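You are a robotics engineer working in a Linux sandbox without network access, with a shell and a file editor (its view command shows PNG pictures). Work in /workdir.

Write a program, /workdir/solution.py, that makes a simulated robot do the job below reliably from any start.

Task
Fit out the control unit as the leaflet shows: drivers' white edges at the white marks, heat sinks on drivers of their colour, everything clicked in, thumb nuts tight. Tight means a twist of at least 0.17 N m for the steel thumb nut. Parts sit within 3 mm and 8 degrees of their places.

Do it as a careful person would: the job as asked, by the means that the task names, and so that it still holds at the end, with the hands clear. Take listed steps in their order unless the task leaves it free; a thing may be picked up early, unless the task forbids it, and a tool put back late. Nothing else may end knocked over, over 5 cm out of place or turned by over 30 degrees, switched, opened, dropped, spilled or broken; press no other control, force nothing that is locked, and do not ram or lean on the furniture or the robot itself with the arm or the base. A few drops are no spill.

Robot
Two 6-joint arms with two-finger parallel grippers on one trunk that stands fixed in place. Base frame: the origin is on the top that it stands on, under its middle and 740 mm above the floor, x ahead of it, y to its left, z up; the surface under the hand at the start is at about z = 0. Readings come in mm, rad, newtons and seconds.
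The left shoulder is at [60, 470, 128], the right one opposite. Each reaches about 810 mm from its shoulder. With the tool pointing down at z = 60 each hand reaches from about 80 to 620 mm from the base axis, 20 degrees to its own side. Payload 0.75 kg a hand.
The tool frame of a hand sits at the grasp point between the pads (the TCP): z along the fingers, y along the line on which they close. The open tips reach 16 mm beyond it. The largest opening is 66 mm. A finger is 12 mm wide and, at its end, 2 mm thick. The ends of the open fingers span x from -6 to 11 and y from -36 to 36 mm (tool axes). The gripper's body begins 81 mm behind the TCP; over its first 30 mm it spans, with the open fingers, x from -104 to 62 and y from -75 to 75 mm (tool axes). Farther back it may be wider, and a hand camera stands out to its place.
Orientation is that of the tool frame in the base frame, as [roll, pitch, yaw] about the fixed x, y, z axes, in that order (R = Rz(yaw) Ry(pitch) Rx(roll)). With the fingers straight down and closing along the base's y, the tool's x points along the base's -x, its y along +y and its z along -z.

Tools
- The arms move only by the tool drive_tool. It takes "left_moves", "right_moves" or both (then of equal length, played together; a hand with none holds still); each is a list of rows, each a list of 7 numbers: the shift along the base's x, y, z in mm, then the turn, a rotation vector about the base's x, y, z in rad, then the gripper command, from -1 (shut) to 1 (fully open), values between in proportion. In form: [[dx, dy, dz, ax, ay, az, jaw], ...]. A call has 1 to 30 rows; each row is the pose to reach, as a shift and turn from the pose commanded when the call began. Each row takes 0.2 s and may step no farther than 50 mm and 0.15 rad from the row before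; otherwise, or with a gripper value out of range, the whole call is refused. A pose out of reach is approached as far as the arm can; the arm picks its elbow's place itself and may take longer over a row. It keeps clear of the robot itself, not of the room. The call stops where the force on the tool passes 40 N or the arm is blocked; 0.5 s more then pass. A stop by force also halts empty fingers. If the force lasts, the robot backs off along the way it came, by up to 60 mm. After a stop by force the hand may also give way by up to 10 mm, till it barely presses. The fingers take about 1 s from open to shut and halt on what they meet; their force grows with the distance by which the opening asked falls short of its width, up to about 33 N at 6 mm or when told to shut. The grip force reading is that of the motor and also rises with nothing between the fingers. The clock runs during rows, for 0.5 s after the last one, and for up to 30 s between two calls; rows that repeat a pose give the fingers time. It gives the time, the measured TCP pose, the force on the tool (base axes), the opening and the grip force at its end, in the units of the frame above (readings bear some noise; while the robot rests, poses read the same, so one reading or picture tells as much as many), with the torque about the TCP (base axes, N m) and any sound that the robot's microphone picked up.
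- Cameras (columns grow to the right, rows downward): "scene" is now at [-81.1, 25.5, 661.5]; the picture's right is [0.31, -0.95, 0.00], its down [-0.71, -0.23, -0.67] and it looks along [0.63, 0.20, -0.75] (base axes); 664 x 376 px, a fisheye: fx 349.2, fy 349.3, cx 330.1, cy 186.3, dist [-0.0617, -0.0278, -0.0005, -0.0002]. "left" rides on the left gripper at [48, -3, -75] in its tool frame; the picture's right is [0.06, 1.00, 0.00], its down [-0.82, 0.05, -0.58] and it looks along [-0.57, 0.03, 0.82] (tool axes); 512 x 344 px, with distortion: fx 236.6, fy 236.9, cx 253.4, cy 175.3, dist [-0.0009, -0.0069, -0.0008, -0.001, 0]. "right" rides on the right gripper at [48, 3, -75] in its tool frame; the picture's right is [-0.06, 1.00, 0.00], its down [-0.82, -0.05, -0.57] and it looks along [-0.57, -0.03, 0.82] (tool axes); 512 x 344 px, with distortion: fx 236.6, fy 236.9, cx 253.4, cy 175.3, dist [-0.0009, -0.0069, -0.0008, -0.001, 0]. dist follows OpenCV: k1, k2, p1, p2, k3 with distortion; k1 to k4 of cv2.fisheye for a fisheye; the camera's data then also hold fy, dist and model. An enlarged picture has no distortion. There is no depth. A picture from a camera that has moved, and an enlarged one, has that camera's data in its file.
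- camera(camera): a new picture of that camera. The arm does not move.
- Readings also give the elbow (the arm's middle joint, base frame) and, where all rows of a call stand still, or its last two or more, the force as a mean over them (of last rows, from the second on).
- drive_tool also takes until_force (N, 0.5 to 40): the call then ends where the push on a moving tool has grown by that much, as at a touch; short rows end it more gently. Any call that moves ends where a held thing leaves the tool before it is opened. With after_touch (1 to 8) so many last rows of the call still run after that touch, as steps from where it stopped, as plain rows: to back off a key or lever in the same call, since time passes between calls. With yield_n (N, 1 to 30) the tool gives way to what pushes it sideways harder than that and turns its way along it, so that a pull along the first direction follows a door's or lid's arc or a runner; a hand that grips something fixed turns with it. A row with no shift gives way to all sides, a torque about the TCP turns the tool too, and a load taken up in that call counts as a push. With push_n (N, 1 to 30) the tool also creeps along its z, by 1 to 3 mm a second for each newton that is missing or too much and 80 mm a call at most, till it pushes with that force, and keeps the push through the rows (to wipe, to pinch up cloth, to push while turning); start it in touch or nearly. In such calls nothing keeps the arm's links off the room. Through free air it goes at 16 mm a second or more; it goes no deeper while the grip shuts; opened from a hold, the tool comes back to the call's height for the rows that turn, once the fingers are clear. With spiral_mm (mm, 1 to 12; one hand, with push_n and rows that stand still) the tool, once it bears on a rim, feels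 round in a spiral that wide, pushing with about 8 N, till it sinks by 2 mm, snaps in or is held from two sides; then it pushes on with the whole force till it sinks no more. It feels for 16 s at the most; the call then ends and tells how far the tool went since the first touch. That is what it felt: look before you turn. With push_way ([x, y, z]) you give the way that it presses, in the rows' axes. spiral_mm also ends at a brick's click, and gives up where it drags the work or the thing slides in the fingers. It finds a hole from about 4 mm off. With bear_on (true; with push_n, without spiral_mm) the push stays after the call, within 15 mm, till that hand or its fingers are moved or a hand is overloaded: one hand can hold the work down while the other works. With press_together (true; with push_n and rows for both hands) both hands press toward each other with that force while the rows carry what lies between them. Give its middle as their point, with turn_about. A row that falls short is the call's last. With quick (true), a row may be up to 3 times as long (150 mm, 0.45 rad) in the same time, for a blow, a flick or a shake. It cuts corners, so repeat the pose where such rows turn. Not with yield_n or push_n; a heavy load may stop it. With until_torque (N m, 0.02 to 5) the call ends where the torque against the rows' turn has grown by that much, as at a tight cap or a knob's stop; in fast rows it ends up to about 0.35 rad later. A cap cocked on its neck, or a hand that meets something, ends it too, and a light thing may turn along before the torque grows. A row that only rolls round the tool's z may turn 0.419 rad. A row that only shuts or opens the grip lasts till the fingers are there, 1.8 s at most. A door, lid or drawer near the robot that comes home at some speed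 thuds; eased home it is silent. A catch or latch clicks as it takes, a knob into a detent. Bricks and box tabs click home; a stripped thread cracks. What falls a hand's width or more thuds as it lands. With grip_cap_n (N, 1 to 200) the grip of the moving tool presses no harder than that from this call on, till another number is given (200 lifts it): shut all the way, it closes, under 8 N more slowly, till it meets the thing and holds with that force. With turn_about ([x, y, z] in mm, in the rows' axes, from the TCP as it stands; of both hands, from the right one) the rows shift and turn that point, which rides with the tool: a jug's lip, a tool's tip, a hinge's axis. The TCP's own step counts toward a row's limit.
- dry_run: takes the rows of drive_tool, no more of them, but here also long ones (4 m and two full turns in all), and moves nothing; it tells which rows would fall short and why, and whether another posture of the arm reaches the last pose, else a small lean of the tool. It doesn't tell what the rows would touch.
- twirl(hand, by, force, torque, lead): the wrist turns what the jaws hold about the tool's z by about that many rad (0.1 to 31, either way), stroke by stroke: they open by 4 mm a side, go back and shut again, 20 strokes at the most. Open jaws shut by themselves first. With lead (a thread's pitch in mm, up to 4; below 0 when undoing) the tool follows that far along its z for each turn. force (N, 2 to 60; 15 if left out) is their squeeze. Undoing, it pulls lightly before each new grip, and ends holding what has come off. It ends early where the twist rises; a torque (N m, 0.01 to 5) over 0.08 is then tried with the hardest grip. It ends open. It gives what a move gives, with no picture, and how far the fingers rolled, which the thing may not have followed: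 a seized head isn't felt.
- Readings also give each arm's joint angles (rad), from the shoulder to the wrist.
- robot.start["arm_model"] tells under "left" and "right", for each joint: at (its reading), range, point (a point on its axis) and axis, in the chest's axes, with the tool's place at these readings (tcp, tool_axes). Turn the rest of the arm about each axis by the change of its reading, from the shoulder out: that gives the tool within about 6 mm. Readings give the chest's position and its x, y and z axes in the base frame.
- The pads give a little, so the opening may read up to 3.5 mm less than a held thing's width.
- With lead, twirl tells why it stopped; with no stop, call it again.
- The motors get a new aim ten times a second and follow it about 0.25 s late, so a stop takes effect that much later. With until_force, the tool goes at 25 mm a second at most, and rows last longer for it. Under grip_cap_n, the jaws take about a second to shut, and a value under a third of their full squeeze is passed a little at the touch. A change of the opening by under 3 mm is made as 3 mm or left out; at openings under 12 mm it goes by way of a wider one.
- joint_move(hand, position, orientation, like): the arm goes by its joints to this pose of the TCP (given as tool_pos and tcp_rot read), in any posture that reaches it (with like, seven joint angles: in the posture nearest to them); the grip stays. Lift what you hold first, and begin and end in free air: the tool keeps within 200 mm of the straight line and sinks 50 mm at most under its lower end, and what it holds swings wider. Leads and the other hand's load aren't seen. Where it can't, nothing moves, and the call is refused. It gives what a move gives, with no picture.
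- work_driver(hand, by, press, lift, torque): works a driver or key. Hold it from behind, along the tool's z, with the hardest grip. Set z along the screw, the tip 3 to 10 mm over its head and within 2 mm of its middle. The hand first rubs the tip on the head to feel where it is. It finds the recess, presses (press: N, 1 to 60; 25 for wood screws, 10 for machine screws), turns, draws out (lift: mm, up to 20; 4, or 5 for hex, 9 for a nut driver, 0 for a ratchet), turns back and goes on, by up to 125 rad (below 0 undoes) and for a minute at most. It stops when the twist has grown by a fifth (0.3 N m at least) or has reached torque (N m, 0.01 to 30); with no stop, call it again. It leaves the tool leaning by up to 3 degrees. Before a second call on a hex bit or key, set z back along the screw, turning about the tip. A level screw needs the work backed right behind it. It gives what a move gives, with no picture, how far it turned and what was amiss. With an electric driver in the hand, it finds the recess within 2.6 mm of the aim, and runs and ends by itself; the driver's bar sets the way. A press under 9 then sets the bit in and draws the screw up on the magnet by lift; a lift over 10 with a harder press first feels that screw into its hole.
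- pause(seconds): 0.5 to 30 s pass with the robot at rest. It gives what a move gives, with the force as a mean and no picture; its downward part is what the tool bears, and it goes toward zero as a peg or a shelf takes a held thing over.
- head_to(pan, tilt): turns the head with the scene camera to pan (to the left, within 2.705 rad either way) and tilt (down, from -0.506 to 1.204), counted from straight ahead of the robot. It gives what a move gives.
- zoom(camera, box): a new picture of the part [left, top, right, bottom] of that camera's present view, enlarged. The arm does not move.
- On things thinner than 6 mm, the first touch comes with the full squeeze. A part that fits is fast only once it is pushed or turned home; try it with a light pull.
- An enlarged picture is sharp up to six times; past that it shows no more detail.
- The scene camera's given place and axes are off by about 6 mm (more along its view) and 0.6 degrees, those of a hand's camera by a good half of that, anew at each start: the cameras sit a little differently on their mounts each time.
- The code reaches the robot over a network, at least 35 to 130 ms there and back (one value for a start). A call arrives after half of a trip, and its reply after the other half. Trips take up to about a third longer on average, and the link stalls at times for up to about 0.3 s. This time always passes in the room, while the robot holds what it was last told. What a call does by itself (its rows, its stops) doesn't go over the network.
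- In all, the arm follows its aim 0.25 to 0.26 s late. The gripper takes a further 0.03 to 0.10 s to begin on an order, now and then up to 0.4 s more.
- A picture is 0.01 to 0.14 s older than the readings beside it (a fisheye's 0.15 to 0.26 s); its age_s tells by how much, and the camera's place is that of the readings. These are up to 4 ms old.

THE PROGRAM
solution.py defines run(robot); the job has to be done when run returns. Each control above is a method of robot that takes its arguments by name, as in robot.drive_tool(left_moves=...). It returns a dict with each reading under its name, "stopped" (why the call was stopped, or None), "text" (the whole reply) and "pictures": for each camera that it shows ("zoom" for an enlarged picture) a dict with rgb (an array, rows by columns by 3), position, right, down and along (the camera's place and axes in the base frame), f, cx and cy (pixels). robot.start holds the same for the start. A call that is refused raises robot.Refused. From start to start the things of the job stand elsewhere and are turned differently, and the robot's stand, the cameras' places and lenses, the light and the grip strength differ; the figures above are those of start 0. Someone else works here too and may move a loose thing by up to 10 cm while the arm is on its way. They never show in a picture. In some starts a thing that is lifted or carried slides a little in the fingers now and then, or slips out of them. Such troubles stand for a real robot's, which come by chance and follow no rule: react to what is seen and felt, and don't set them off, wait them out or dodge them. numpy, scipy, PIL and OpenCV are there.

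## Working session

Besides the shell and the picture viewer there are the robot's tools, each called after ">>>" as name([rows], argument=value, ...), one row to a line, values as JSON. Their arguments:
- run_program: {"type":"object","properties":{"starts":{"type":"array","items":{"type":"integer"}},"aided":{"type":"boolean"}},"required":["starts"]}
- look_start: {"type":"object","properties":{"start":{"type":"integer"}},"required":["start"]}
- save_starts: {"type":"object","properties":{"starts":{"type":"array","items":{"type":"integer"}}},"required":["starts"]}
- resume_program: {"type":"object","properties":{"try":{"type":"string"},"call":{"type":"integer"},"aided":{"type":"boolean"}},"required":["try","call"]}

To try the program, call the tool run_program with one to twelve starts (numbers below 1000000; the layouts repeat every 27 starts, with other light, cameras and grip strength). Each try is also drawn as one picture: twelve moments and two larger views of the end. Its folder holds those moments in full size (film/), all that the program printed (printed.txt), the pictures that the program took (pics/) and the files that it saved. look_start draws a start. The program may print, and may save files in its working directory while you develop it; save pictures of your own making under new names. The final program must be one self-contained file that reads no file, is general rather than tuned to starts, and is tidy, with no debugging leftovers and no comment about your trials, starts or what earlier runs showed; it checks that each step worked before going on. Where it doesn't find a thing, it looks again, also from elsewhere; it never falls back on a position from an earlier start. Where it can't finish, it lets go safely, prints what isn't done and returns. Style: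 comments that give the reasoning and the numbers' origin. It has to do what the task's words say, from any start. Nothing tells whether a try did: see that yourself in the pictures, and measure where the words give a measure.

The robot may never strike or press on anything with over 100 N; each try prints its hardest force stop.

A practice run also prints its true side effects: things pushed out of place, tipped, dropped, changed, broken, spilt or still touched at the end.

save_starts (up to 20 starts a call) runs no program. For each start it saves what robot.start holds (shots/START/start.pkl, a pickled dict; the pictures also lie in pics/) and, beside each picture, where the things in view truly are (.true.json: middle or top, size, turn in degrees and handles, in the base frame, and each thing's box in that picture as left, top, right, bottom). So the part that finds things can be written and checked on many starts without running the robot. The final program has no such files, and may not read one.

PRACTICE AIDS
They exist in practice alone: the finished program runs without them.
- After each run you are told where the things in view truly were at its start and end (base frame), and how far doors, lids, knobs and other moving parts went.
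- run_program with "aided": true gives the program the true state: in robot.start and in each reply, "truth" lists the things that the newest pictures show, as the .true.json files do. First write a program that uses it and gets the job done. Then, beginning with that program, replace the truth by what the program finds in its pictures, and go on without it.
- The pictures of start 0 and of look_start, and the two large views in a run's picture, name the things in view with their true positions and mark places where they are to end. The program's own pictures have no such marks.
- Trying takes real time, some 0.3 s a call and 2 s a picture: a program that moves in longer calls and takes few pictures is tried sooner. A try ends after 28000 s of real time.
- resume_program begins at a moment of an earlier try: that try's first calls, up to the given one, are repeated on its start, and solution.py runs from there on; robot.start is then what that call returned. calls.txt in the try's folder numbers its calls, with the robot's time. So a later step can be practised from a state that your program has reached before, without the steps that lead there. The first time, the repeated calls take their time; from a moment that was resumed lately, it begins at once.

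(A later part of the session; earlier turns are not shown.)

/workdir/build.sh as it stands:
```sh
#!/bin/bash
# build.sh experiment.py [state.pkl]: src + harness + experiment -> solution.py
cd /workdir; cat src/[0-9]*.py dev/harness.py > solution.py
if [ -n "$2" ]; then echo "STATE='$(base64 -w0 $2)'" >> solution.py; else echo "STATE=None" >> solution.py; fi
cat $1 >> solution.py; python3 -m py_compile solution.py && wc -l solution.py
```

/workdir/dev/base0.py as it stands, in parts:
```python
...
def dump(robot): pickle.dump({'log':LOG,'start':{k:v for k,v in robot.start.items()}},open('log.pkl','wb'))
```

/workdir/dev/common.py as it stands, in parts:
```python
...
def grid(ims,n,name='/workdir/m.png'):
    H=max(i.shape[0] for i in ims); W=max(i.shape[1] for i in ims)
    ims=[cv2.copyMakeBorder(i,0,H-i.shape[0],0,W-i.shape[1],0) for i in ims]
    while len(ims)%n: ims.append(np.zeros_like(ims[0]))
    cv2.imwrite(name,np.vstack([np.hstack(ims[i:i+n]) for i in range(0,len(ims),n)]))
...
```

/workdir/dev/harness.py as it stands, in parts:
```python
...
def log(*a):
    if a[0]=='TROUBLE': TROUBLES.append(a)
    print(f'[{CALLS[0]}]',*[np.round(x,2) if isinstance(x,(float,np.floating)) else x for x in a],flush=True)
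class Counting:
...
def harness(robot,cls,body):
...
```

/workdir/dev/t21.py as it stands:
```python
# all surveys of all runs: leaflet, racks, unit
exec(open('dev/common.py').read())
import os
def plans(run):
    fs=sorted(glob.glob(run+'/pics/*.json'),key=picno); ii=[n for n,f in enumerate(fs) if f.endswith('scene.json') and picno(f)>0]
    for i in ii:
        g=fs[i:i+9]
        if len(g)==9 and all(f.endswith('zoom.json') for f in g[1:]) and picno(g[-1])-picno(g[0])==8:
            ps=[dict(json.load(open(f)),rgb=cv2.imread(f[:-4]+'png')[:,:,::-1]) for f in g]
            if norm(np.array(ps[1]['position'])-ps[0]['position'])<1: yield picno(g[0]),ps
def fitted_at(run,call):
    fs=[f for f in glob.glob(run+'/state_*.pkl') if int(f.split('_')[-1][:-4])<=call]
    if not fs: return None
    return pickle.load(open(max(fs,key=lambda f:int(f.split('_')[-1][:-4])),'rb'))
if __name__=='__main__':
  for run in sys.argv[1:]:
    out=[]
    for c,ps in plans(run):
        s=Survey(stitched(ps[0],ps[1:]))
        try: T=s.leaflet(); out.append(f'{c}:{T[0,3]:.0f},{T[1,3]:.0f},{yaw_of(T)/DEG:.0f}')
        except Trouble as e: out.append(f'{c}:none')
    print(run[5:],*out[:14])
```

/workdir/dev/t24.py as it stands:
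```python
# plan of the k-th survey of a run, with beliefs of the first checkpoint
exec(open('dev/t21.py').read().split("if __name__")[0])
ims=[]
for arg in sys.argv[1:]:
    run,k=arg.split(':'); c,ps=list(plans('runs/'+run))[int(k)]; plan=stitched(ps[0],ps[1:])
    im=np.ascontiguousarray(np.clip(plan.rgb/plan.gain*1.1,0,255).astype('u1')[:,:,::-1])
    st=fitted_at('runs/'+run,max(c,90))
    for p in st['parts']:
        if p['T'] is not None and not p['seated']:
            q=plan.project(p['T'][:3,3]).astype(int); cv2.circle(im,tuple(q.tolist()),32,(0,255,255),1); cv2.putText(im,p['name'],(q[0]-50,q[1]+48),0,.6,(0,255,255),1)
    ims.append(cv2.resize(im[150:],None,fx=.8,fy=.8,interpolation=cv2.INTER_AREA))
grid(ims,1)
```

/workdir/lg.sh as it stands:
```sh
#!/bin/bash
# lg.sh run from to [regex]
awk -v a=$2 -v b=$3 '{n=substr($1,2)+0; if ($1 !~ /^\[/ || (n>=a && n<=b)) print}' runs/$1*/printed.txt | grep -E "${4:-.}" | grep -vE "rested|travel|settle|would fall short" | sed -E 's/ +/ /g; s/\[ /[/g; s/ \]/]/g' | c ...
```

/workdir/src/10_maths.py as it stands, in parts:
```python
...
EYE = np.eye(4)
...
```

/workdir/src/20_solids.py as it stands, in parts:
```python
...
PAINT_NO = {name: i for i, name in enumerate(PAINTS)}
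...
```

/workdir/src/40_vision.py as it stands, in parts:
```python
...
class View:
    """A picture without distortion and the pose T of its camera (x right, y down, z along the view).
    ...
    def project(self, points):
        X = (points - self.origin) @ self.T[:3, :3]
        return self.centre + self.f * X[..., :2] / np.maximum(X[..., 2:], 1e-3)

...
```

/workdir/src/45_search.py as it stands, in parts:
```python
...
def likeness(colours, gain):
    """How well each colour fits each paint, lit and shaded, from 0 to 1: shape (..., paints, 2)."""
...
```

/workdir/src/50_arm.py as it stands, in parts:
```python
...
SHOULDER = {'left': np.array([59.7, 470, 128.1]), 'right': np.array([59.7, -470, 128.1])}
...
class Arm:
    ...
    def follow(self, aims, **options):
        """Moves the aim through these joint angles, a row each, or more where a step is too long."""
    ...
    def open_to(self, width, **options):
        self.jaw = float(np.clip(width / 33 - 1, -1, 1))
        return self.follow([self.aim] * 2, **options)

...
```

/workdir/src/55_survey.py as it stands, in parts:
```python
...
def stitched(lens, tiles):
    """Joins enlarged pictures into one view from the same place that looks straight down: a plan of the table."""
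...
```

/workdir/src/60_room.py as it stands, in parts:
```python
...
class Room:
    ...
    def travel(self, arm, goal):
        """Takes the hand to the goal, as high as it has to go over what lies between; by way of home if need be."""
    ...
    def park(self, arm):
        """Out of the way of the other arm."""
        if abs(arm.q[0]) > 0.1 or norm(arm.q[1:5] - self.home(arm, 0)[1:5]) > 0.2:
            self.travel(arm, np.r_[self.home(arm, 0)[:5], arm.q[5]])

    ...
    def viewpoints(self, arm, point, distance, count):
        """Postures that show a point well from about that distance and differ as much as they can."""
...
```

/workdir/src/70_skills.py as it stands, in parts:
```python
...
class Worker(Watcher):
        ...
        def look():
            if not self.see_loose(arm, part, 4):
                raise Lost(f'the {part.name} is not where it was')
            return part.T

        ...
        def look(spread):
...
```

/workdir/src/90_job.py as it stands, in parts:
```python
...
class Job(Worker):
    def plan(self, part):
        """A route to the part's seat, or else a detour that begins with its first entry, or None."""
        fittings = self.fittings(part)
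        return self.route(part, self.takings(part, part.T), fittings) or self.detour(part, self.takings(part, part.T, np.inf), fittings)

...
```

View /workdir/m.png

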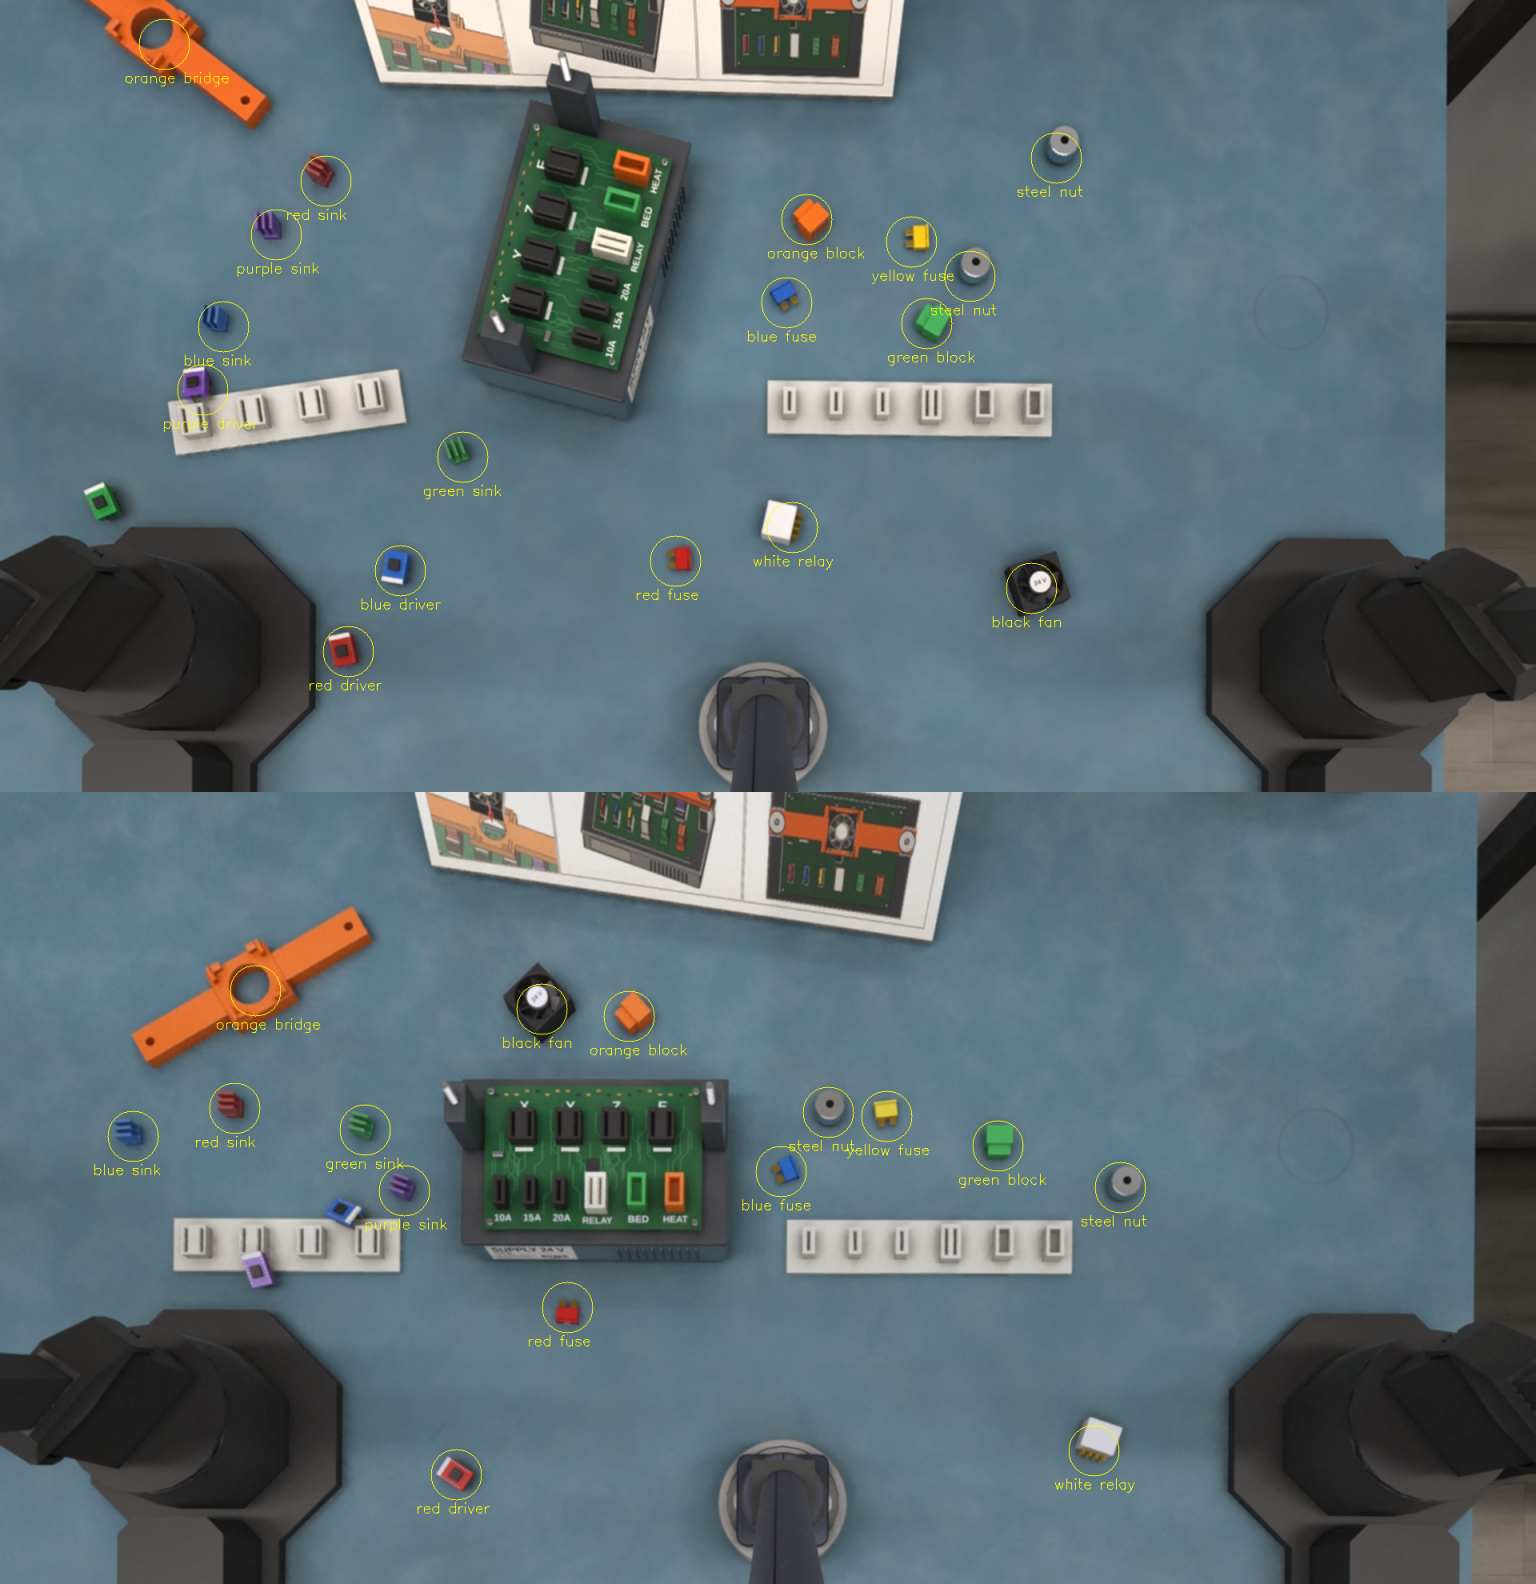

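```bash
cd /workdir && echo 8; W=150 ./lg.sh 056_start8 850 1000 '^\[' | grep -E "PLAN|see |TROUBLE|rack|CHECK" | head -12; echo 7;  W=150 ./lg.sh 056_start7 180 530 '^\[' | grep -E "PLAN|see |TROUBLE|rack|shut|held|at part|ASIDE|giv" | head -70; echo 4; W=150 ./lg.sh 056_start4 1040 1510 '^\[' | grep -E "PLAN|see .* 2 |TROUBLE" | head -30
```

```text
8
[852] see red fuse 1 0.73 0.67 [145.17 -0.36 2.6] moved [-0.4 -0.21 -0.57] tilt 1.11
[906] CHECKPOINT red fuse
[906] PLAN blue fuse 2 right 1 20.96 26.15 right 20.96 21.41
[912] see blue fuse 24 0.61 0.19 [282.46 -14.64 4.45] moved [-1.01 -0.69 1.45] tilt 0.96
[915] see blue fuse 1 0.46 0.04 [282.43 -14.24 3.64] moved [-0.03 0.4 -0.81] tilt 0.55
[915] see blue fuse 24 0.47 0.05 [282.43 -14.25 3.67] moved [-0.03 0.39 -0.78] tilt 0.59
[915] see blue fuse 300 0.48 0.05 [282.43 -14.24 3.66] moved [-0.03 0.4 -0.79] tilt 0.51
[915] TROUBLE the blue fuse is not where it was
[934] PLAN blue fuse 2 right 1 21.92 25.42 right 21.92 22.73
[939] rack 0.48 78 [-0.11 -4.4 -0.17 -0. -0. -0.]
[939] see blue fuse 24 0.5 0.01 [282.4 -14.97 4.6] moved [-1.11 -1.03 1.83] tilt 1.4
[939] see blue fuse 300 0.35 0.04 [283.9 -23.71 5.73] moved [0.39 -9.77 2.95] tilt 28.31
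7
[274] PLAN purple driver 3 left 0 0.0 0.16 left 0.0 0.09
[278] see purple driver 24 0.8 0.51 [219.48 330.22 7.58] moved [0.41 0.69 0.45] tilt 0.8
[283] see purple driver 1 0.79 0.46 [219.72 330.31 7.45] moved [0.24 0.09 -0.13] tilt 0.53
[285] at part [0.13 -0.22 0.1 0.18 -0.31 -0.25] [1.2, 0.8, 4.3]
[286] shut 17.1 31.7 [0.2 -0.53 0.6 0.22 -0.28 -0.25]
[288] held purple driver 0.79 362 [0.3 0.06 -0.7 0.15 0.14 -0.08] opening 17.1
[289] STOPPED drive_tool stopped in row 19 (left hand): the held thing left the tool; the commanded pose is now the measured one
[289] TROUBLE the purple driver has slipped out of the left hand
[308] PLAN purple driver 3 left 1 4.0 6.24 left 4.0 4.24
[313] see purple driver 24 0.42 0.66 [345.39 71.08 46.23] moved [-0.76 -1.6 -0.99] tilt 8.26
[313] see purple driver 570 0.6 1.02 [345.56 72.08 48.33] moved [-0.59 -0.6 1.11] tilt 0.39
[313] PLAN purple driver 3 right 1 6.88 12.14 left 0.0 0.08
[321] see purple driver 24 0.47 0.57 [346.48 72.05 40.55] moved [0.93 -0.03 -7.79] tilt 5.02
[321] see purple driver 570 0.69 0.78 [345.51 71.91 51.72] moved [-0.05 -0.17 3.38] tilt 1.87
[321] PLAN purple driver 3 left 1 4.96 5.53 right 3.84 5.66
[329] see purple driver 24 0.35 0.53 [346.62 71.63 47.21] moved [1.11 -0.28 -4.51] tilt 2.23
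[329] see purple driver 570 0.44 0.88 [345.87 71.9 50.2] moved [0.36 -0.01 -1.52] tilt 1.03
[329] TROUBLE the purple driver is not where it was
[349] PLAN purple driver 3 left 1 4.0 7.7 left 4.0 4.07
[355] see purple driver 24 0.37 0.48 [345.26 73.04 45.35] moved [0.32 1.84 -2.] tilt 16.35
[355] see purple driver 570 0.46 0.85 [345.77 72.08 49.83] moved [0.84 0.88 2.48] tilt 1.01
[355] PLAN purple driver 3 left 1 5.92 6.93 right 3.84 5.66
[359] see purple driver 24 0.4 0.62 [343.61 71.79 42.67] moved [-2.16 -0.3 -7.16] tilt 1.36
[359] see purple driver 570 0.45 0.97 [345.78 72.18 50.16] moved [0.01 0.1 0.32] tilt 0.75
[359] TROUBLE the purple driver is not where it was
[378] PLAN purple driver 3 left 1 4.0 7.62 left 4.0 4.07
[384] see purple driver 24 0.42 0.5 [345.31 71.96 46.07] moved [0.4 0.59 -0.95] tilt 15.92
[384] see purple driver 570 0.45 0.83 [345.51 71.93 49.94] moved [0.6 0.56 2.93] tilt 0.8
[384] TROUBLE the purple driver is not where it was
[403] PLAN purple driver 3 left 1 4.0 7.57 left 4.0 4.07
[408] see purple driver 24 0.4 0.48 [345.55 72.02 45.6] moved [0.67 0.51 -1.22] tilt 15.92
[408] see purple driver 570 0.45 0.84 [345.9 71.95 49.85] moved [1.03 0.44 3.03] tilt 0.67
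[408] TROUBLE the purple driver is not where it was
[427] PLAN purple driver 3 left 1 4.0 7.68 left 4.0 4.07
[433] see purple driver 24 0.34 0.55 [346.84 72.41 47.71] moved [1.79 1.19 0.67] tilt 4.98
[433] see purple driver 570 0.45 0.85 [345.82 71.98 49.86] moved [0.77 0.75 2.83] tilt 0.93
[433] PLAN purple driver 3 right 1 6.88 12.47 left 0.0 0.08
[440] see purple driver 24 0.51 0.58 [346.35 72.85 40.92] moved [0.54 0.88 -8.94] tilt 10.62
[440] see purple driver 570 0.64 0.79 [345.58 72.34 48.89] moved [-0.24 0.36 -0.98] tilt 0.95
[440] PLAN purple driver 3 right 1 6.88 11.56 left 0.0 0.08
[444] see purple driver 24 0.46 0.62 [346.34 72.11 40.52] moved [0.76 -0.23 -8.36] tilt 7.09
[444] see purple driver 570 0.62 0.84 [345.1 72.07 51.12] moved [-0.47 -0.26 2.23] tilt 1.54
[444] TROUBLE the purple driver looks different from each side
[447] PLAN purple driver 3 left 1 4.96 5.65 right 3.84 5.65
[453] see purple driver 24 0.3 0.55 [348.26 73.63 50.5] moved [3.16 1.55 -0.61] tilt 8.31
[453] see purple driver 570 0.44 0.9 [345.86 72.1 49.99] moved [0.75 0.03 -1.12] tilt 0.87
[453] TROUBLE the purple driver is not where it was
[473] PLAN purple driver 3 left 1 4.0 7.67 left 4.0 4.07
[479] see purple driver 24 0.43 0.49 [345.06 72.65 45.4] moved [0.07 1.36 -1.74] tilt 15.91
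[479] see purple driver 570 0.44 0.84 [345.41 71.98 49.55] moved [0.42 0.69 2.41] tilt 0.45
[479] TROUBLE the purple driver is not where it was
[498] PLAN purple driver 3 left 1 4.0 7.65 left 4.0 4.07
[504] see purple driver 24 0.39 0.48 [345.38 72.52 45.89] moved [0.33 1.22 -1.15] tilt 14.29
[504] see purple driver 570 0.45 0.83 [345.65 72.27 50.04] moved [0.61 0.96 3.] tilt 0.88
[504] TROUBLE the purple driver is not where it was
[523] PLAN purple driver 3 left 1 4.0 7.64 left 4.0 4.07
[529] see purple driver 24 0.42 0.49 [345.25 72.04 46.11] moved [0.25 0.71 -0.93] tilt 15.51
[529] see purple driver 570 0.46 0.85 [345.45 71.85 49.9] moved [0.45 0.51 2.86] tilt 0.86
[529] TROUBLE the purple driver is not where it was
4
[1057] see steel nut 2 0.4 -0.22 [231.62 -127.11 2.44] moved [-16.31 6.66 -5.56] tilt 6.39
[1062] see steel nut 2 0.26 0.45 [606.76 -563.96 5.82] moved [-22.99 -9.42 -2.18] tilt 0.01
[1066] see steel nut 2 0.25 0.45 [607.15 -563.86 6.51] moved [-23.03 -6.98 -1.49] tilt 0.01
[1070] see steel nut 2 0.31 0.45 [607.85 -566.45 5.23] moved [-20.32 -35.68 -2.77] tilt 0.01
[1075] see steel nut 2 0.58 -0.24 [232.36 -126.16 5.25] moved [-14.3 9.04 -2.75] tilt 6.93
[1080] see steel nut 2 0.31 0.49 [609.86 -561.32 3.96] moved [-16.3 21.66 -4.04] tilt 0.01
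[1085] see steel nut 2 0.0 0.04 [115.36 -200.78 9.45] moved [-3.74 -62.96 1.45] tilt 2.6
[1089] see steel nut 2 0.0 -0.08 [98.79 -248.12 7.57] moved [-15.71 -30.44 -0.43] tilt 7.95
[1093] see steel nut 2 0.37 -0.09 [122.72 -37.51 10.8] moved [-0.99 20.44 2.8] tilt 2.77
[1099] see steel nut 2 0.42 -0.07 [237.05 273.94 15.6] moved [-2.33 24.42 7.6] tilt 26.57
[1103] see steel nut 2 0.0 -0.17 [234.39 323.29 5.66] moved [-5.79 -6.23 -2.34] tilt 14.79
[1107] see steel nut 2 0.0 -0.09 [235.25 222.92 11.09] moved [-3.34 53.39 3.09] tilt 2.01
[1111] see steel nut 2 0.27 -0.04 [306.3 49.66 47.06] moved [-48.12 -2.45 -3.14] tilt 7.31
[1116] see steel nut 2 0.25 0.08 [302.78 -16.6 43.29] moved [-54. 11.26 -6.91] tilt 7.3
[1121] see steel nut 2 0.29 0.02 [300.52 121.03 52.74] moved [-51.56 -11.05 2.54] tilt 8.71
[1126] see steel nut 2 0.34 0.43 [613.24 -558.61 7.4] moved [13.24 41.39 -0.6] tilt 0.01
[1126] PLAN steel nut 3 right 0 0.0 0.93 right 0.0 0.02
[1130] see steel nut 2 0.31 0.4 [613.46 -562.79 6.6] moved [-1.72 -3.99 1.28] tilt 0.01
[1130] TROUBLE the steel nut is not where it was
[1152] see steel nut 2 0.24 -0.21 [230.95 -127.06 3.83] moved [-17.03 6.81 -4.17] tilt 4.2
[1157] see steel nut 2 0.36 0.47 [614.07 -564.58 5.38] moved [-15.68 -10.05 -2.62] tilt 0.01
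[1161] see steel nut 2 0.26 0.47 [613.17 -564.4 5.69] moved [-19.41 -7.22 -2.31] tilt 0.0
[1165] see steel nut 2 0.29 0.42 [612.85 -565.77 4.32] moved [-21.74 -34.71 -3.68] tilt 0.01
[1170] see steel nut 2 0.35 -0.23 [231.27 -127.68 0.89] moved [-15.57 7.6 -7.11] tilt 0.93
[1174] see steel nut 2 0.0 0.03 [116.64 -193.86 7.03] moved [-2.53 -55.97 -0.97] tilt 3.2
[1178] see steel nut 2 0.0 -0.11 [98.96 -246.31 4.92] moved [-15.59 -28.55 -3.08] tilt 7.25
[1182] see steel nut 2 0.38 -0.09 [122.94 -36.42 8.71] moved [-0.85 21.61 0.71] tilt 3.13
[1188] see steel nut 2 0.0 -0.06 [236.33 271.8 9.49] moved [-3.1 22.24 1.49] tilt 2.44
[1192] see steel nut 2 0.0 -0.14 [237.41 325.15 10.87] moved [-2.79 -4.4 2.87] tilt 12.92
[1196] see steel nut 2 0.0 -0.09 [235.93 223.34 10.4] moved [-2.72 53.78 2.4] tilt 2.55
```

```bash
cd /workdir && rm -f m.png; python3 dev/t24.py 056_start4:0 056_start7:1
```

```text
(no output)
```

View /workdir/m.png

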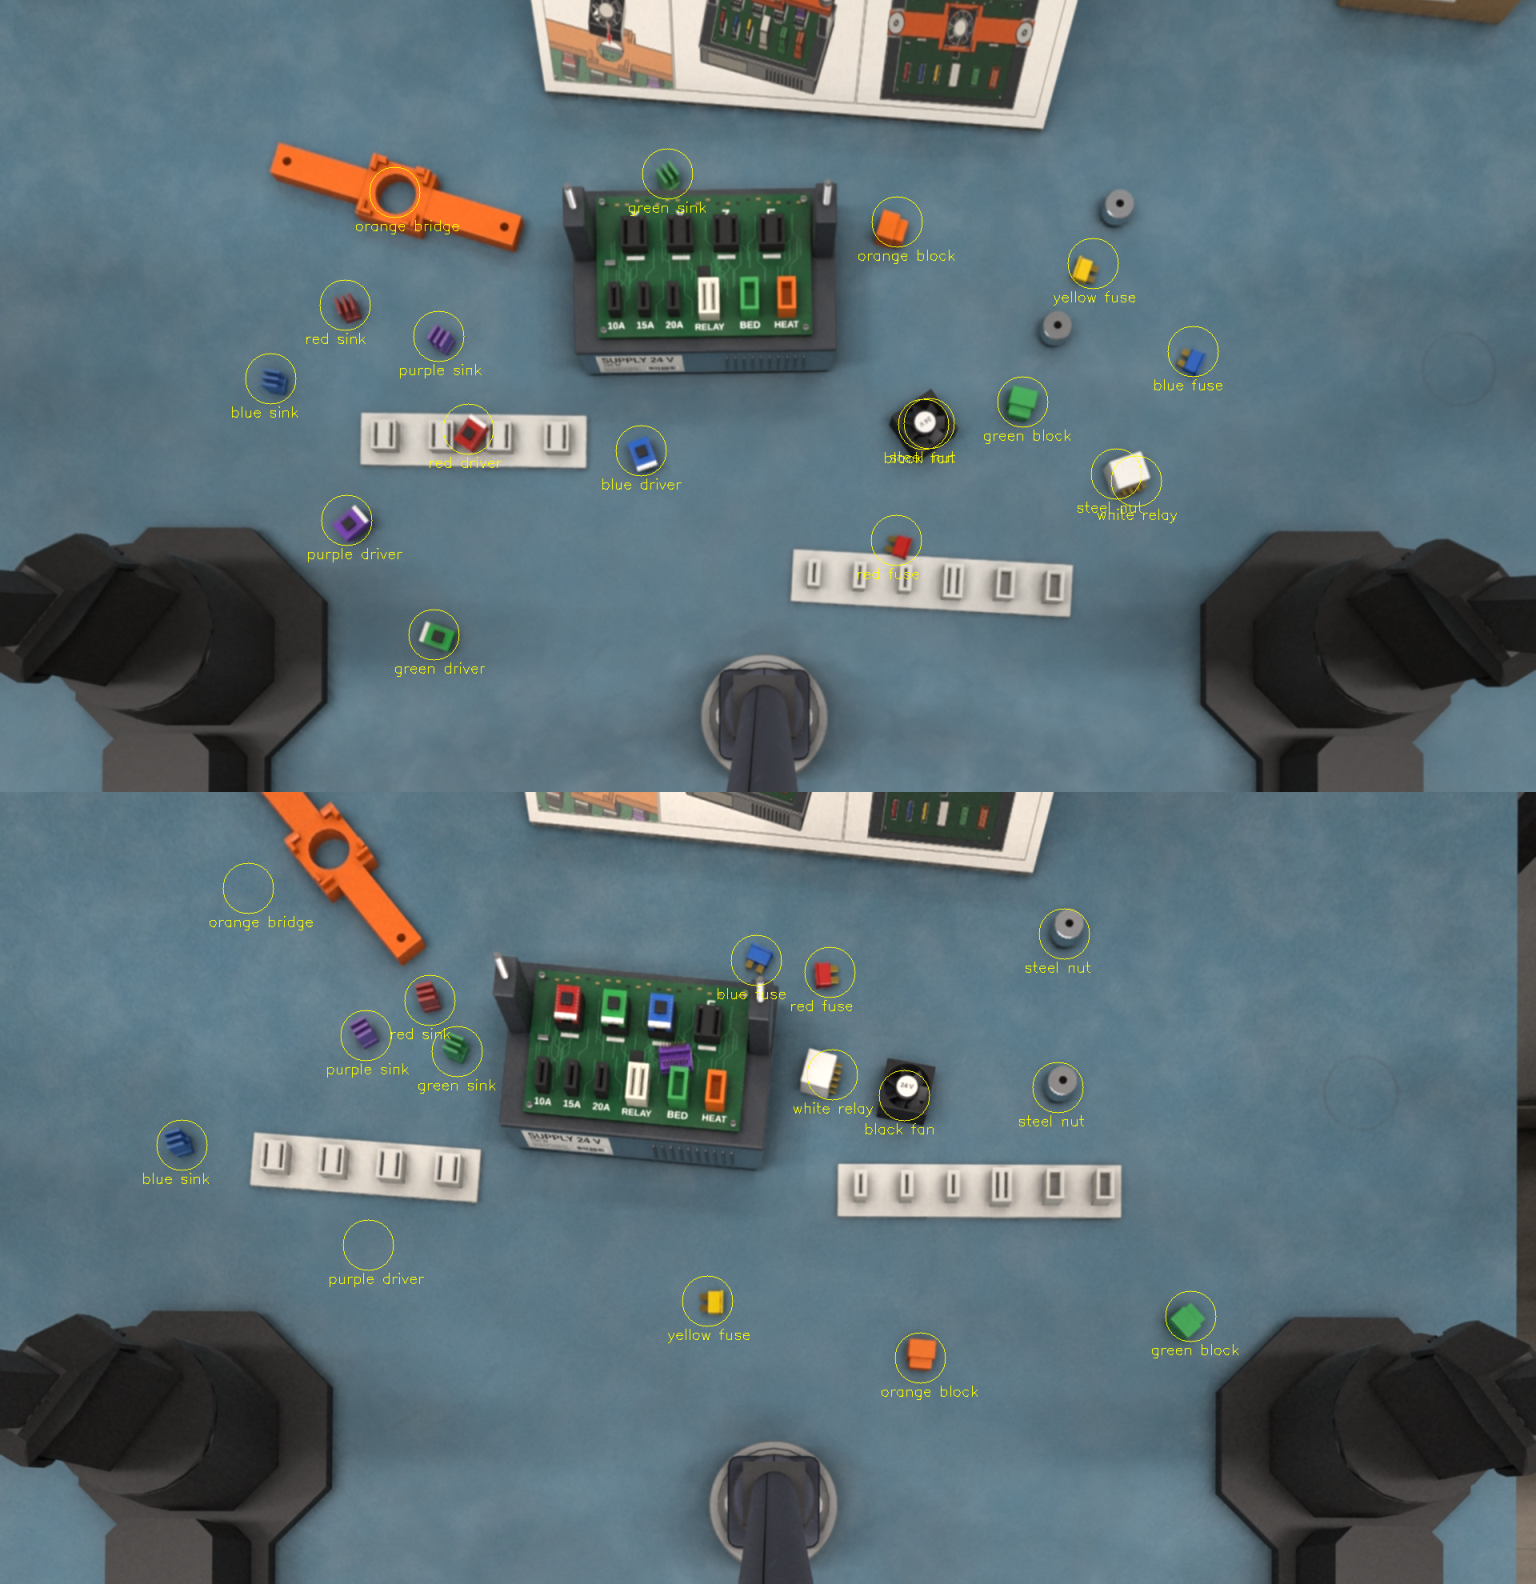

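```bash
cd /workdir && cat > dev/x_data.py <<'EOF'
ALL=[]
_g=Counting.__getattr__
def _ga(s,n):
    f=_g(s,n)
    def g(**k):
        r=f(**k)
        if r.get('truth'): ALL.append((CALLS[0],r['truth']))
        return r
    return g
Counting.__getattr__=_ga
def body(room):
    # views from high up, all over the table
    for arm in room.arms:
        s=np.sign(SHOULDER[arm.side][1]); arm.open_to(66)
        for place in ((200,s*590,0),(270,s*380,0),(440,s*330,0),(470,s*90,0),(190,s*130,0)):
            for q in room.viewpoints(arm,np.array(place,float),300,1):
                try: room.travel(arm,q)
                except Trouble as e: log('TROUBLE',e); continue
                arm.follow([q]*3); arm.look(np.array(place,float),130); log('VIEW',arm.side,place)
        room.park(arm)
    pickle.dump(ALL,open('truth.pkl','wb')); print('\n'*3+' '*1500)
def run(robot): harness(robot,Job,body)
EOF
./build.sh dev/x_data.py; sed -n 1,30p src/20_solids.py; cat > /tmp/c.py <<'EOF'
exec(open('dev/t21.py').read().split("if __name__")[0])
for s in (0,1,2,4,6,7,8,9):
    c,ps=next(plans(f'runs/056_start{s}')); plan=stitched(ps[0],ps[1:])
    v=View({'rgb':plan.rgb,'f':1,'cx':0,'cy':0},EYE)
    print(s,plan.tint,v.tint,np.log(plan.gain).mean().round(2),[View(p,EYE).tint.round(2).tolist() for p in ps[2:4]])
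EOF
python3 /tmp/c.py
```

```text
2377 solution.py

# ------------------------------------------------------------------ shapes made of convex solids

# Colours of faces that look up, as the cameras show them under neutral light (RGB).
PAINTS = {
    'mat': (88, 112, 124), 'black': (48, 46, 45), 'finger': (30, 30, 30), 'case': (72, 70, 73),
    'pcb': (45, 92, 52), 'white': (225, 220, 208), 'steel': (120, 118, 116), 'brass': (160, 128, 50),
    'red': (190, 42, 36), 'green': (58, 160, 72), 'blue': (35, 80, 180), 'purple': (120, 60, 170),
    'yellow': (222, 182, 32), 'orange': (225, 105, 42), 'hole': (16, 16, 16),
}
PAINT_NO = {name: i for i, name in enumerate(PAINTS)}
PAINT_RGB = np.array(list(PAINTS.values()), float)


class Solid:
    """The convex hull of some points. A decal is drawn but takes no room."""

    def __init__(self, points, paint, decal=False):
        self.points = np.array(points, float)
        self.paint, self.decal = PAINT_NO[paint], decal
        planes = []
        for e in ConvexHull(self.points).equations:
            if not any(np.abs(e - known).max() < 1e-4 for known in planes):
                planes.append(e)
        self.planes = np.array(planes)
        self.middle = (self.points.min(0) + self.points.max(0)) / 2
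        self.radius = np.linalg.norm(self.points - self.middle, axis=1).max()
        on = np.abs(self.points @ self.planes[:, :3].T + self.planes[:, 3]) < 1e-4
        shared = np.triu(on.astype(int) @ on.T.astype(int), 1)
        self.edges = [(a, b, *np.flatnonzero(on[a] & on[b])[:2]) for a, b in np.argwhere(shared >= 2)]
0 [ 0.034 -0.003 -0.031] [ 0.031 -0.002 -0.029] -0.01 [[0.03, -0.0, -0.03], [0.04, -0.0, -0.03]]
1 [-0.01   0.016 -0.006] [-0.015  0.018 -0.003] -0.01 [[-0.01, 0.02, -0.01], [-0.0, 0.01, -0.01]]
2 [ 0.021  0.019 -0.04 ] [ 0.02   0.019 -0.039] -0.01 [[0.02, 0.02, -0.04], [0.03, 0.02, -0.04]]
4 [ 0.035  0.011 -0.046] [ 0.03   0.012 -0.043] -0.01 [[0.04, 0.01, -0.05], [0.04, 0.01, -0.05]]
6 [ 0.069  0.003 -0.072] [ 0.065  0.004 -0.069] -0.02 [[0.07, 0.0, -0.07], [0.07, 0.0, -0.07]]
7 [-0.027  0.004  0.023] [-0.03   0.005  0.025] -0.01 [[-0.03, 0.0, 0.02], [-0.02, 0.0, 0.02]]
8 [ 0.012  0.026 -0.038] [ 0.009  0.027 -0.037] -0.01 [[0.02, 0.02, -0.04], [0.02, 0.02, -0.04]]
9 [ 0.013  0.009 -0.022] [ 0.013  0.011 -0.024] -0.01 [[0.02, 0.01, -0.03], [0.03, 0.01, -0.03]]
```

```bash
cd /workdir && cat > /tmp/c.py <<'EOF'
exec(open('dev/t21.py').read().split("if __name__")[0])
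NUT={4:(433,-295),7:(354,-235),2:(484,-243),8:(268,-278),9:(326,-160),0:(484,-8)}
ims=[]
for s,(x,y) in NUT.items():
    c,ps=next(plans(f'runs/056_start{s}')); plan=stitched(ps[0],ps[1:])
    q=plan.project(np.array([x,y,10.])).astype(int); im=(plan.rgb/plan.gain)[q[1]-45:q[1]+45,q[0]-45:q[0]+45]
    like=likeness(im,np.ones(3)); mat=like[...,0,:].max(2); st=like[...,PAINT_NO['steel'],:].max(2)
    print(s,np.median(im[:10].reshape(-1,3),0),'top',np.median(im[st-mat>0.6*(st-mat).max()],0),(st-mat).max())
    ims+=[cv2.resize(a,None,fx=2,fy=2) for a in (np.clip(im,0,255).astype('u1')[:,:,::-1],np.dstack([(mat*255).astype('u1')]*3),np.dstack([(st*255).astype('u1')]*3))]
grid(ims,6)
EOF
rm -f m.png; python3 /tmp/c.py
```

```text
4 [ 87.626 113.088 126.108] top [129.214 128.489 128.583] 0.8802667
7 [ 85.969 113.704 127.25 ] top [130.38  127.598 126.31 ] 0.9047625
2 [ 81.632 105.787 117.885] top [137.619 135.606 134.733] 0.883291
8 [ 86.291 113.849 127.135] top [125.092 123.677 124.85 ] 0.87272406
9 [ 91.426 115.581 126.818] top [117.758 114.733 111.819] 0.90797603
0 [ 81.243 105.689 117.433] top [138.657 135.123 129.771] 0.90215635
```

View /workdir/m.png

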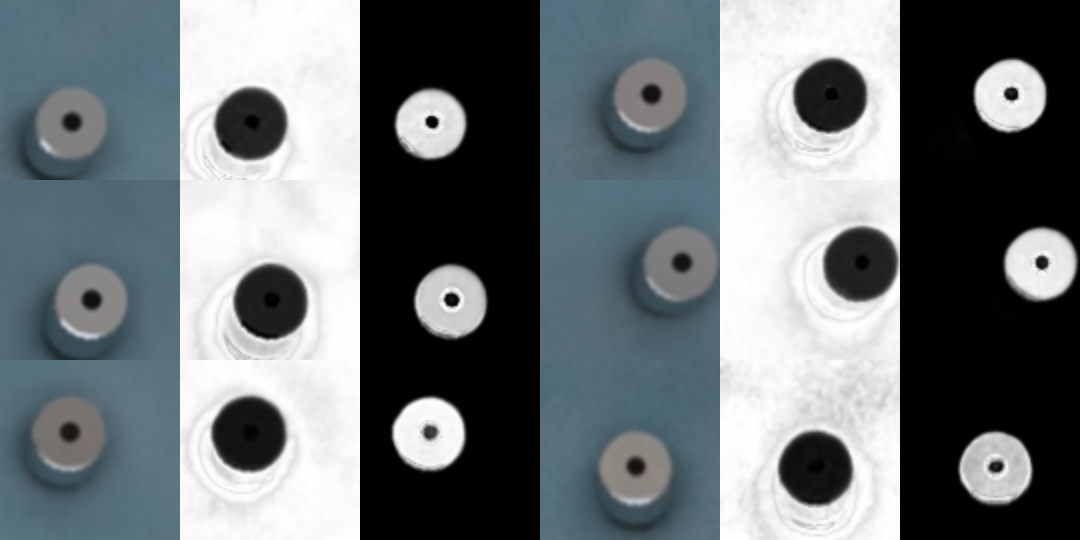

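>>> run_program(starts=[27,28,29,30,31,32,33,34,35,36], aided=true)

```text
start 27: the program ran to its end; ended at 205 s after 113 calls; force stops 0; side effects: none; picture: runs/057_start27/film.png
truly, at the start (base frame, mm): control unit middle [387.0, 133.0, 47.0], turned -180.0 degrees; fan bridge middle [524.0, 370.0, 7.0], turned 135.0 degrees; red motor driver middle [123.0, 327.0, 7.0], turned -14.0 degrees; green motor driver middle [332.0, 444.0, 7.0], turned -4.0 degrees; blue motor driver middle [253.0, 218.0, 7.0], turned -4.0 degrees; purple motor driver middle [197.0, 268.0, 12.0], turned -91.0 degrees; red heat sink middle [286.0, 350.0, 7.0], turned -97.0 degrees; green heat sink middle [329.0, 250.0, 7.0], turned -21.0 degrees; blue heat sink middle [406.0, 548.0, 7.0], turned 127.0 degrees; purple heat sink middle [400.0, 316.0, 7.0], turned 18.0 degrees; red blade fuse middle [366.0, 3.0, 3.0], turned 27.0 degrees; blue blade fuse middle [228.0, 109.0, 3.0], turned -115.0 degrees; yellow blade fuse middle [193.0, -185.0, 3.0], turned 131.0 degrees; relay middle [432.0, -81.0, 7.0], turned 127.0 degrees; green terminal block middle [301.0, 10.0, 6.0], turned -36.0 degrees; orange terminal block middle [204.0, 37.0, 6.0], turned -145.0 degrees
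truly, at the end (base frame, mm): control unit middle [387.0, 133.0, 47.0], turned -180.0 degrees; fan bridge middle [524.0, 370.0, 7.0], turned 135.0 degrees; red motor driver middle [123.0, 327.0, 7.0], turned -14.0 degrees; green motor driver middle [332.0, 444.0, 7.0], turned -4.0 degrees; blue motor driver middle [253.0, 218.0, 7.0], turned -4.0 degrees; purple motor driver middle [197.0, 268.0, 12.0], turned -91.0 degrees; red heat sink middle [286.0, 350.0, 7.0], turned -97.0 degrees; green heat sink middle [329.0, 250.0, 7.0], turned -21.0 degrees; blue heat sink middle [406.0, 548.0, 7.0], turned 127.0 degrees; purple heat sink middle [400.0, 316.0, 7.0], turned 18.0 degrees; red blade fuse middle [366.0, 3.0, 3.0], turned 27.0 degrees; blue blade fuse middle [228.0, 109.0, 3.0], turned -115.0 degrees; yellow blade fuse middle [193.0, -185.0, 3.0], turned 131.0 degrees; relay middle [432.0, -81.0, 7.0], turned 127.0 degrees; green terminal block middle [301.0, 10.0, 6.0], turned -36.0 degrees; orange terminal block middle [204.0, 37.0, 6.0], turned -145.0 degrees
[-0.05  0.48  0.48  0.   -0.    0.  ]
[76]   calibrate [0.58 0.38 1.12 0.99 0.77 0.82] [-6.28  8.44 -0.33 -0.15  0.6   0.07  0.46 -0.69  0.01 -1.79 -2.39 -4.8  -0.31 -0.06  0.77 -0.1   0.08 -0.02]
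[76]   travel left 1 16 30
[79] CHECKPOINT set up
[80]   travel left 1 25 30
[85] VIEW left (200, np.float64(590.0), 0)
[85]   travel left 1 12 30
[88] VIEW left (270, np.float64(380.0), 0)
[88]   travel left 1 9 30
[91] VIEW left (440, np.float64(330.0), 0)
[91]   travel left 1 13 30
[94] VIEW left (190, np.float64(130.0), 0)
[94]   travel left 1 17 30
[96]   travel right 1 24 30
[100] VIEW right (200, np.float64(-590.0), 0)
[100]   travel right 1 14 30
[103] VIEW right (270, np.float64(-380.0), 0)
[103]   travel right 1 8 30
[106] VIEW right (440, np.float64(-330.0), 0)
[106]   travel right 1 14 30
[109] VIEW right (470, np.float64(-90.0), 0)
[109]   travel right 1 15 30
[112] VIEW right (190, np.float64(-130.0), 0)
[112]   travel right 1 16 30



                                                                                                                                                                                                                                                                                                                                                                                                                                                                                                                                                                                                                                                                                                                                                                                                                                                                                                                                                                                                                                                                                                                                                                                                                                                                                                                                                                                                                                                                                                                                                            
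[113] END real 169.19 cpu 24.39 sim 205.1

start 28: the program ran to its end; ended at 211 s after 117 calls; force stops 0; side effects: none; picture: runs/057_start28/film.png
truly, at the start (base frame, mm): control unit middle [314.0, 46.0, 47.0], turned -174.0 degrees; fan bridge middle [384.0, 280.0, 7.0], turned -92.0 degrees; red motor driver middle [166.0, 261.0, 7.0], turned -22.0 degrees; green motor driver middle [180.0, 460.0, 7.0], turned 167.0 degrees; blue motor driver middle [147.0, 182.0, 7.0], turned -118.0 degrees; purple motor driver middle [97.0, 348.0, 7.0], turned 133.0 degrees; red heat sink middle [297.0, 353.0, 7.0], turned 80.0 degrees; blue heat sink middle [221.0, 452.0, 7.0], turned 165.0 degrees; purple heat sink middle [308.0, 150.0, 7.0], turned -20.0 degrees; red blade fuse middle [366.0, -286.0, 3.0], turned 149.0 degrees; blue blade fuse middle [340.0, -93.0, 3.0], turned -143.0 degrees; yellow blade fuse middle [186.0, -63.0, 3.0], turned -167.0 degrees; relay middle [217.0, -302.0, 15.0], turned -95.0 degrees; green terminal block middle [127.0, -354.0, 6.0], turned -167.0 degrees; orange terminal block middle [152.0, -196.0, 6.0], turned 56.0 degrees; steel thumb nut middle [391.0, -172.0, 7.0], turned 92.0 degrees
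truly, at the end (base frame, mm): control unit middle [314.0, 46.0, 47.0], turned -174.0 degrees; fan bridge middle [384.0, 280.0, 7.0], turned -92.0 degrees; red motor driver middle [166.0, 261.0, 7.0], turned -22.0 degrees; green motor driver middle [180.0, 460.0, 7.0], turned 167.0 degrees; blue motor driver middle [147.0, 182.0, 7.0], turned -118.0 degrees; purple motor driver middle [97.0, 348.0, 7.0], turned 133.0 degrees; red heat sink middle [297.0, 353.0, 7.0], turned 80.0 degrees; blue heat sink middle [221.0, 452.0, 7.0], turned 165.0 degrees; purple heat sink middle [308.0, 150.0, 7.0], turned -20.0 degrees; red blade fuse middle [366.0, -286.0, 3.0], turned 149.0 degrees; yellow blade fuse middle [186.0, -63.0, 3.0], turned -167.0 degrees; relay middle [217.0, -302.0, 15.0], turned -95.0 degrees; green terminal block middle [127.0, -354.0, 6.0], turned -167.0 degrees; orange terminal block middle [152.0, -196.0, 6.0], turned 56.0 degrees; steel thumb nut middle [391.0, -172.0, 7.0], turned 92.0 degrees; steel thumb nut middle [438.0, -214.0, 7.0], turned -66.0 degrees
 0.77 0.89 0.7 ] [ 0.89  5.48 -0.59 -0.04  0.58 -0.06 -0.38 -0.51 -0.22  0.33 -1.29  0.36 -0.13 -0.05  0.32 -0.15 -0.21  0.  ]
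[78]   travel left 1 23 30
[81] CHECKPOINT set up
[82]   travel left 1 21 30
[86] VIEW left (200, np.float64(590.0), 0)
[86]   travel left 1 12 30
[89] VIEW left (270, np.float64(380.0), 0)
[89]   travel left 1 9 30
[92] VIEW left (440, np.float64(330.0), 0)
[92]   travel left 1 11 30
[95] VIEW left (470, np.float64(90.0), 0)
[95]   travel left 1 13 30
[98] VIEW left (190, np.float64(130.0), 0)
[98]   travel left 1 16 30
[100]   travel right 1 24 30
[104] VIEW right (200, np.float64(-590.0), 0)
[104]   travel right 1 15 30
[107] VIEW right (270, np.float64(-380.0), 0)
[107]   travel right 1 8 30
[110] VIEW right (440, np.float64(-330.0), 0)
[110]   travel right 1 14 30
[113] VIEW right (470, np.float64(-90.0), 0)
[113]   travel right 1 15 30
[116] VIEW right (190, np.float64(-130.0), 0)
[116]   travel right 1 16 30



                                                                                                                                                                                                                                                                                                                                                                                                                                                                                                                                                                                                                                                                                                                                                                                                                                                                                                                                                                                                                                                                                                                                                                                                                                                                                                                                                                                                                                                                                                                                                            
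[117] END real 177.58 cpu 25.11 sim 211.2

start 29: the program ran to its end; ended at 220 s after 119 calls; force stops 0; side effects: none; picture: runs/057_start29/film.png
truly, at the start (base frame, mm): control unit middle [371.0, 148.0, 47.0], turned -14.0 degrees; fan bridge middle [567.0, 499.0, 7.0], turned 53.0 degrees; red motor driver middle [64.0, 341.0, 7.0], turned 102.0 degrees; green motor driver middle [182.0, 536.0, 7.0], turned 114.0 degrees; blue motor driver middle [131.0, 299.0, 7.0], turned -99.0 degrees; purple motor driver middle [277.0, 460.0, 9.0], turned 99.0 degrees; red heat sink middle [455.0, 365.0, 7.0], turned 64.0 degrees; green heat sink middle [228.0, 251.0, 7.0], turned -159.0 degrees; blue heat sink middle [333.0, 448.0, 7.0], turned 173.0 degrees; purple heat sink middle [410.0, 406.0, 7.0], turned 2.0 degrees; red blade fuse middle [143.0, 70.0, 3.0], turned 94.0 degrees; relay middle [171.0, -15.0, 7.0], turned -102.0 degrees; green terminal block middle [338.0, -137.0, 6.0], turned 61.0 degrees; orange terminal block middle [422.0, -36.0, 6.0], turned 44.0 degrees; steel thumb nut middle [384.0, -171.0, 7.0], turned 163.0 degrees; steel thumb nut middle [484.0, -243.0, 7.0], turned -21.0 degrees
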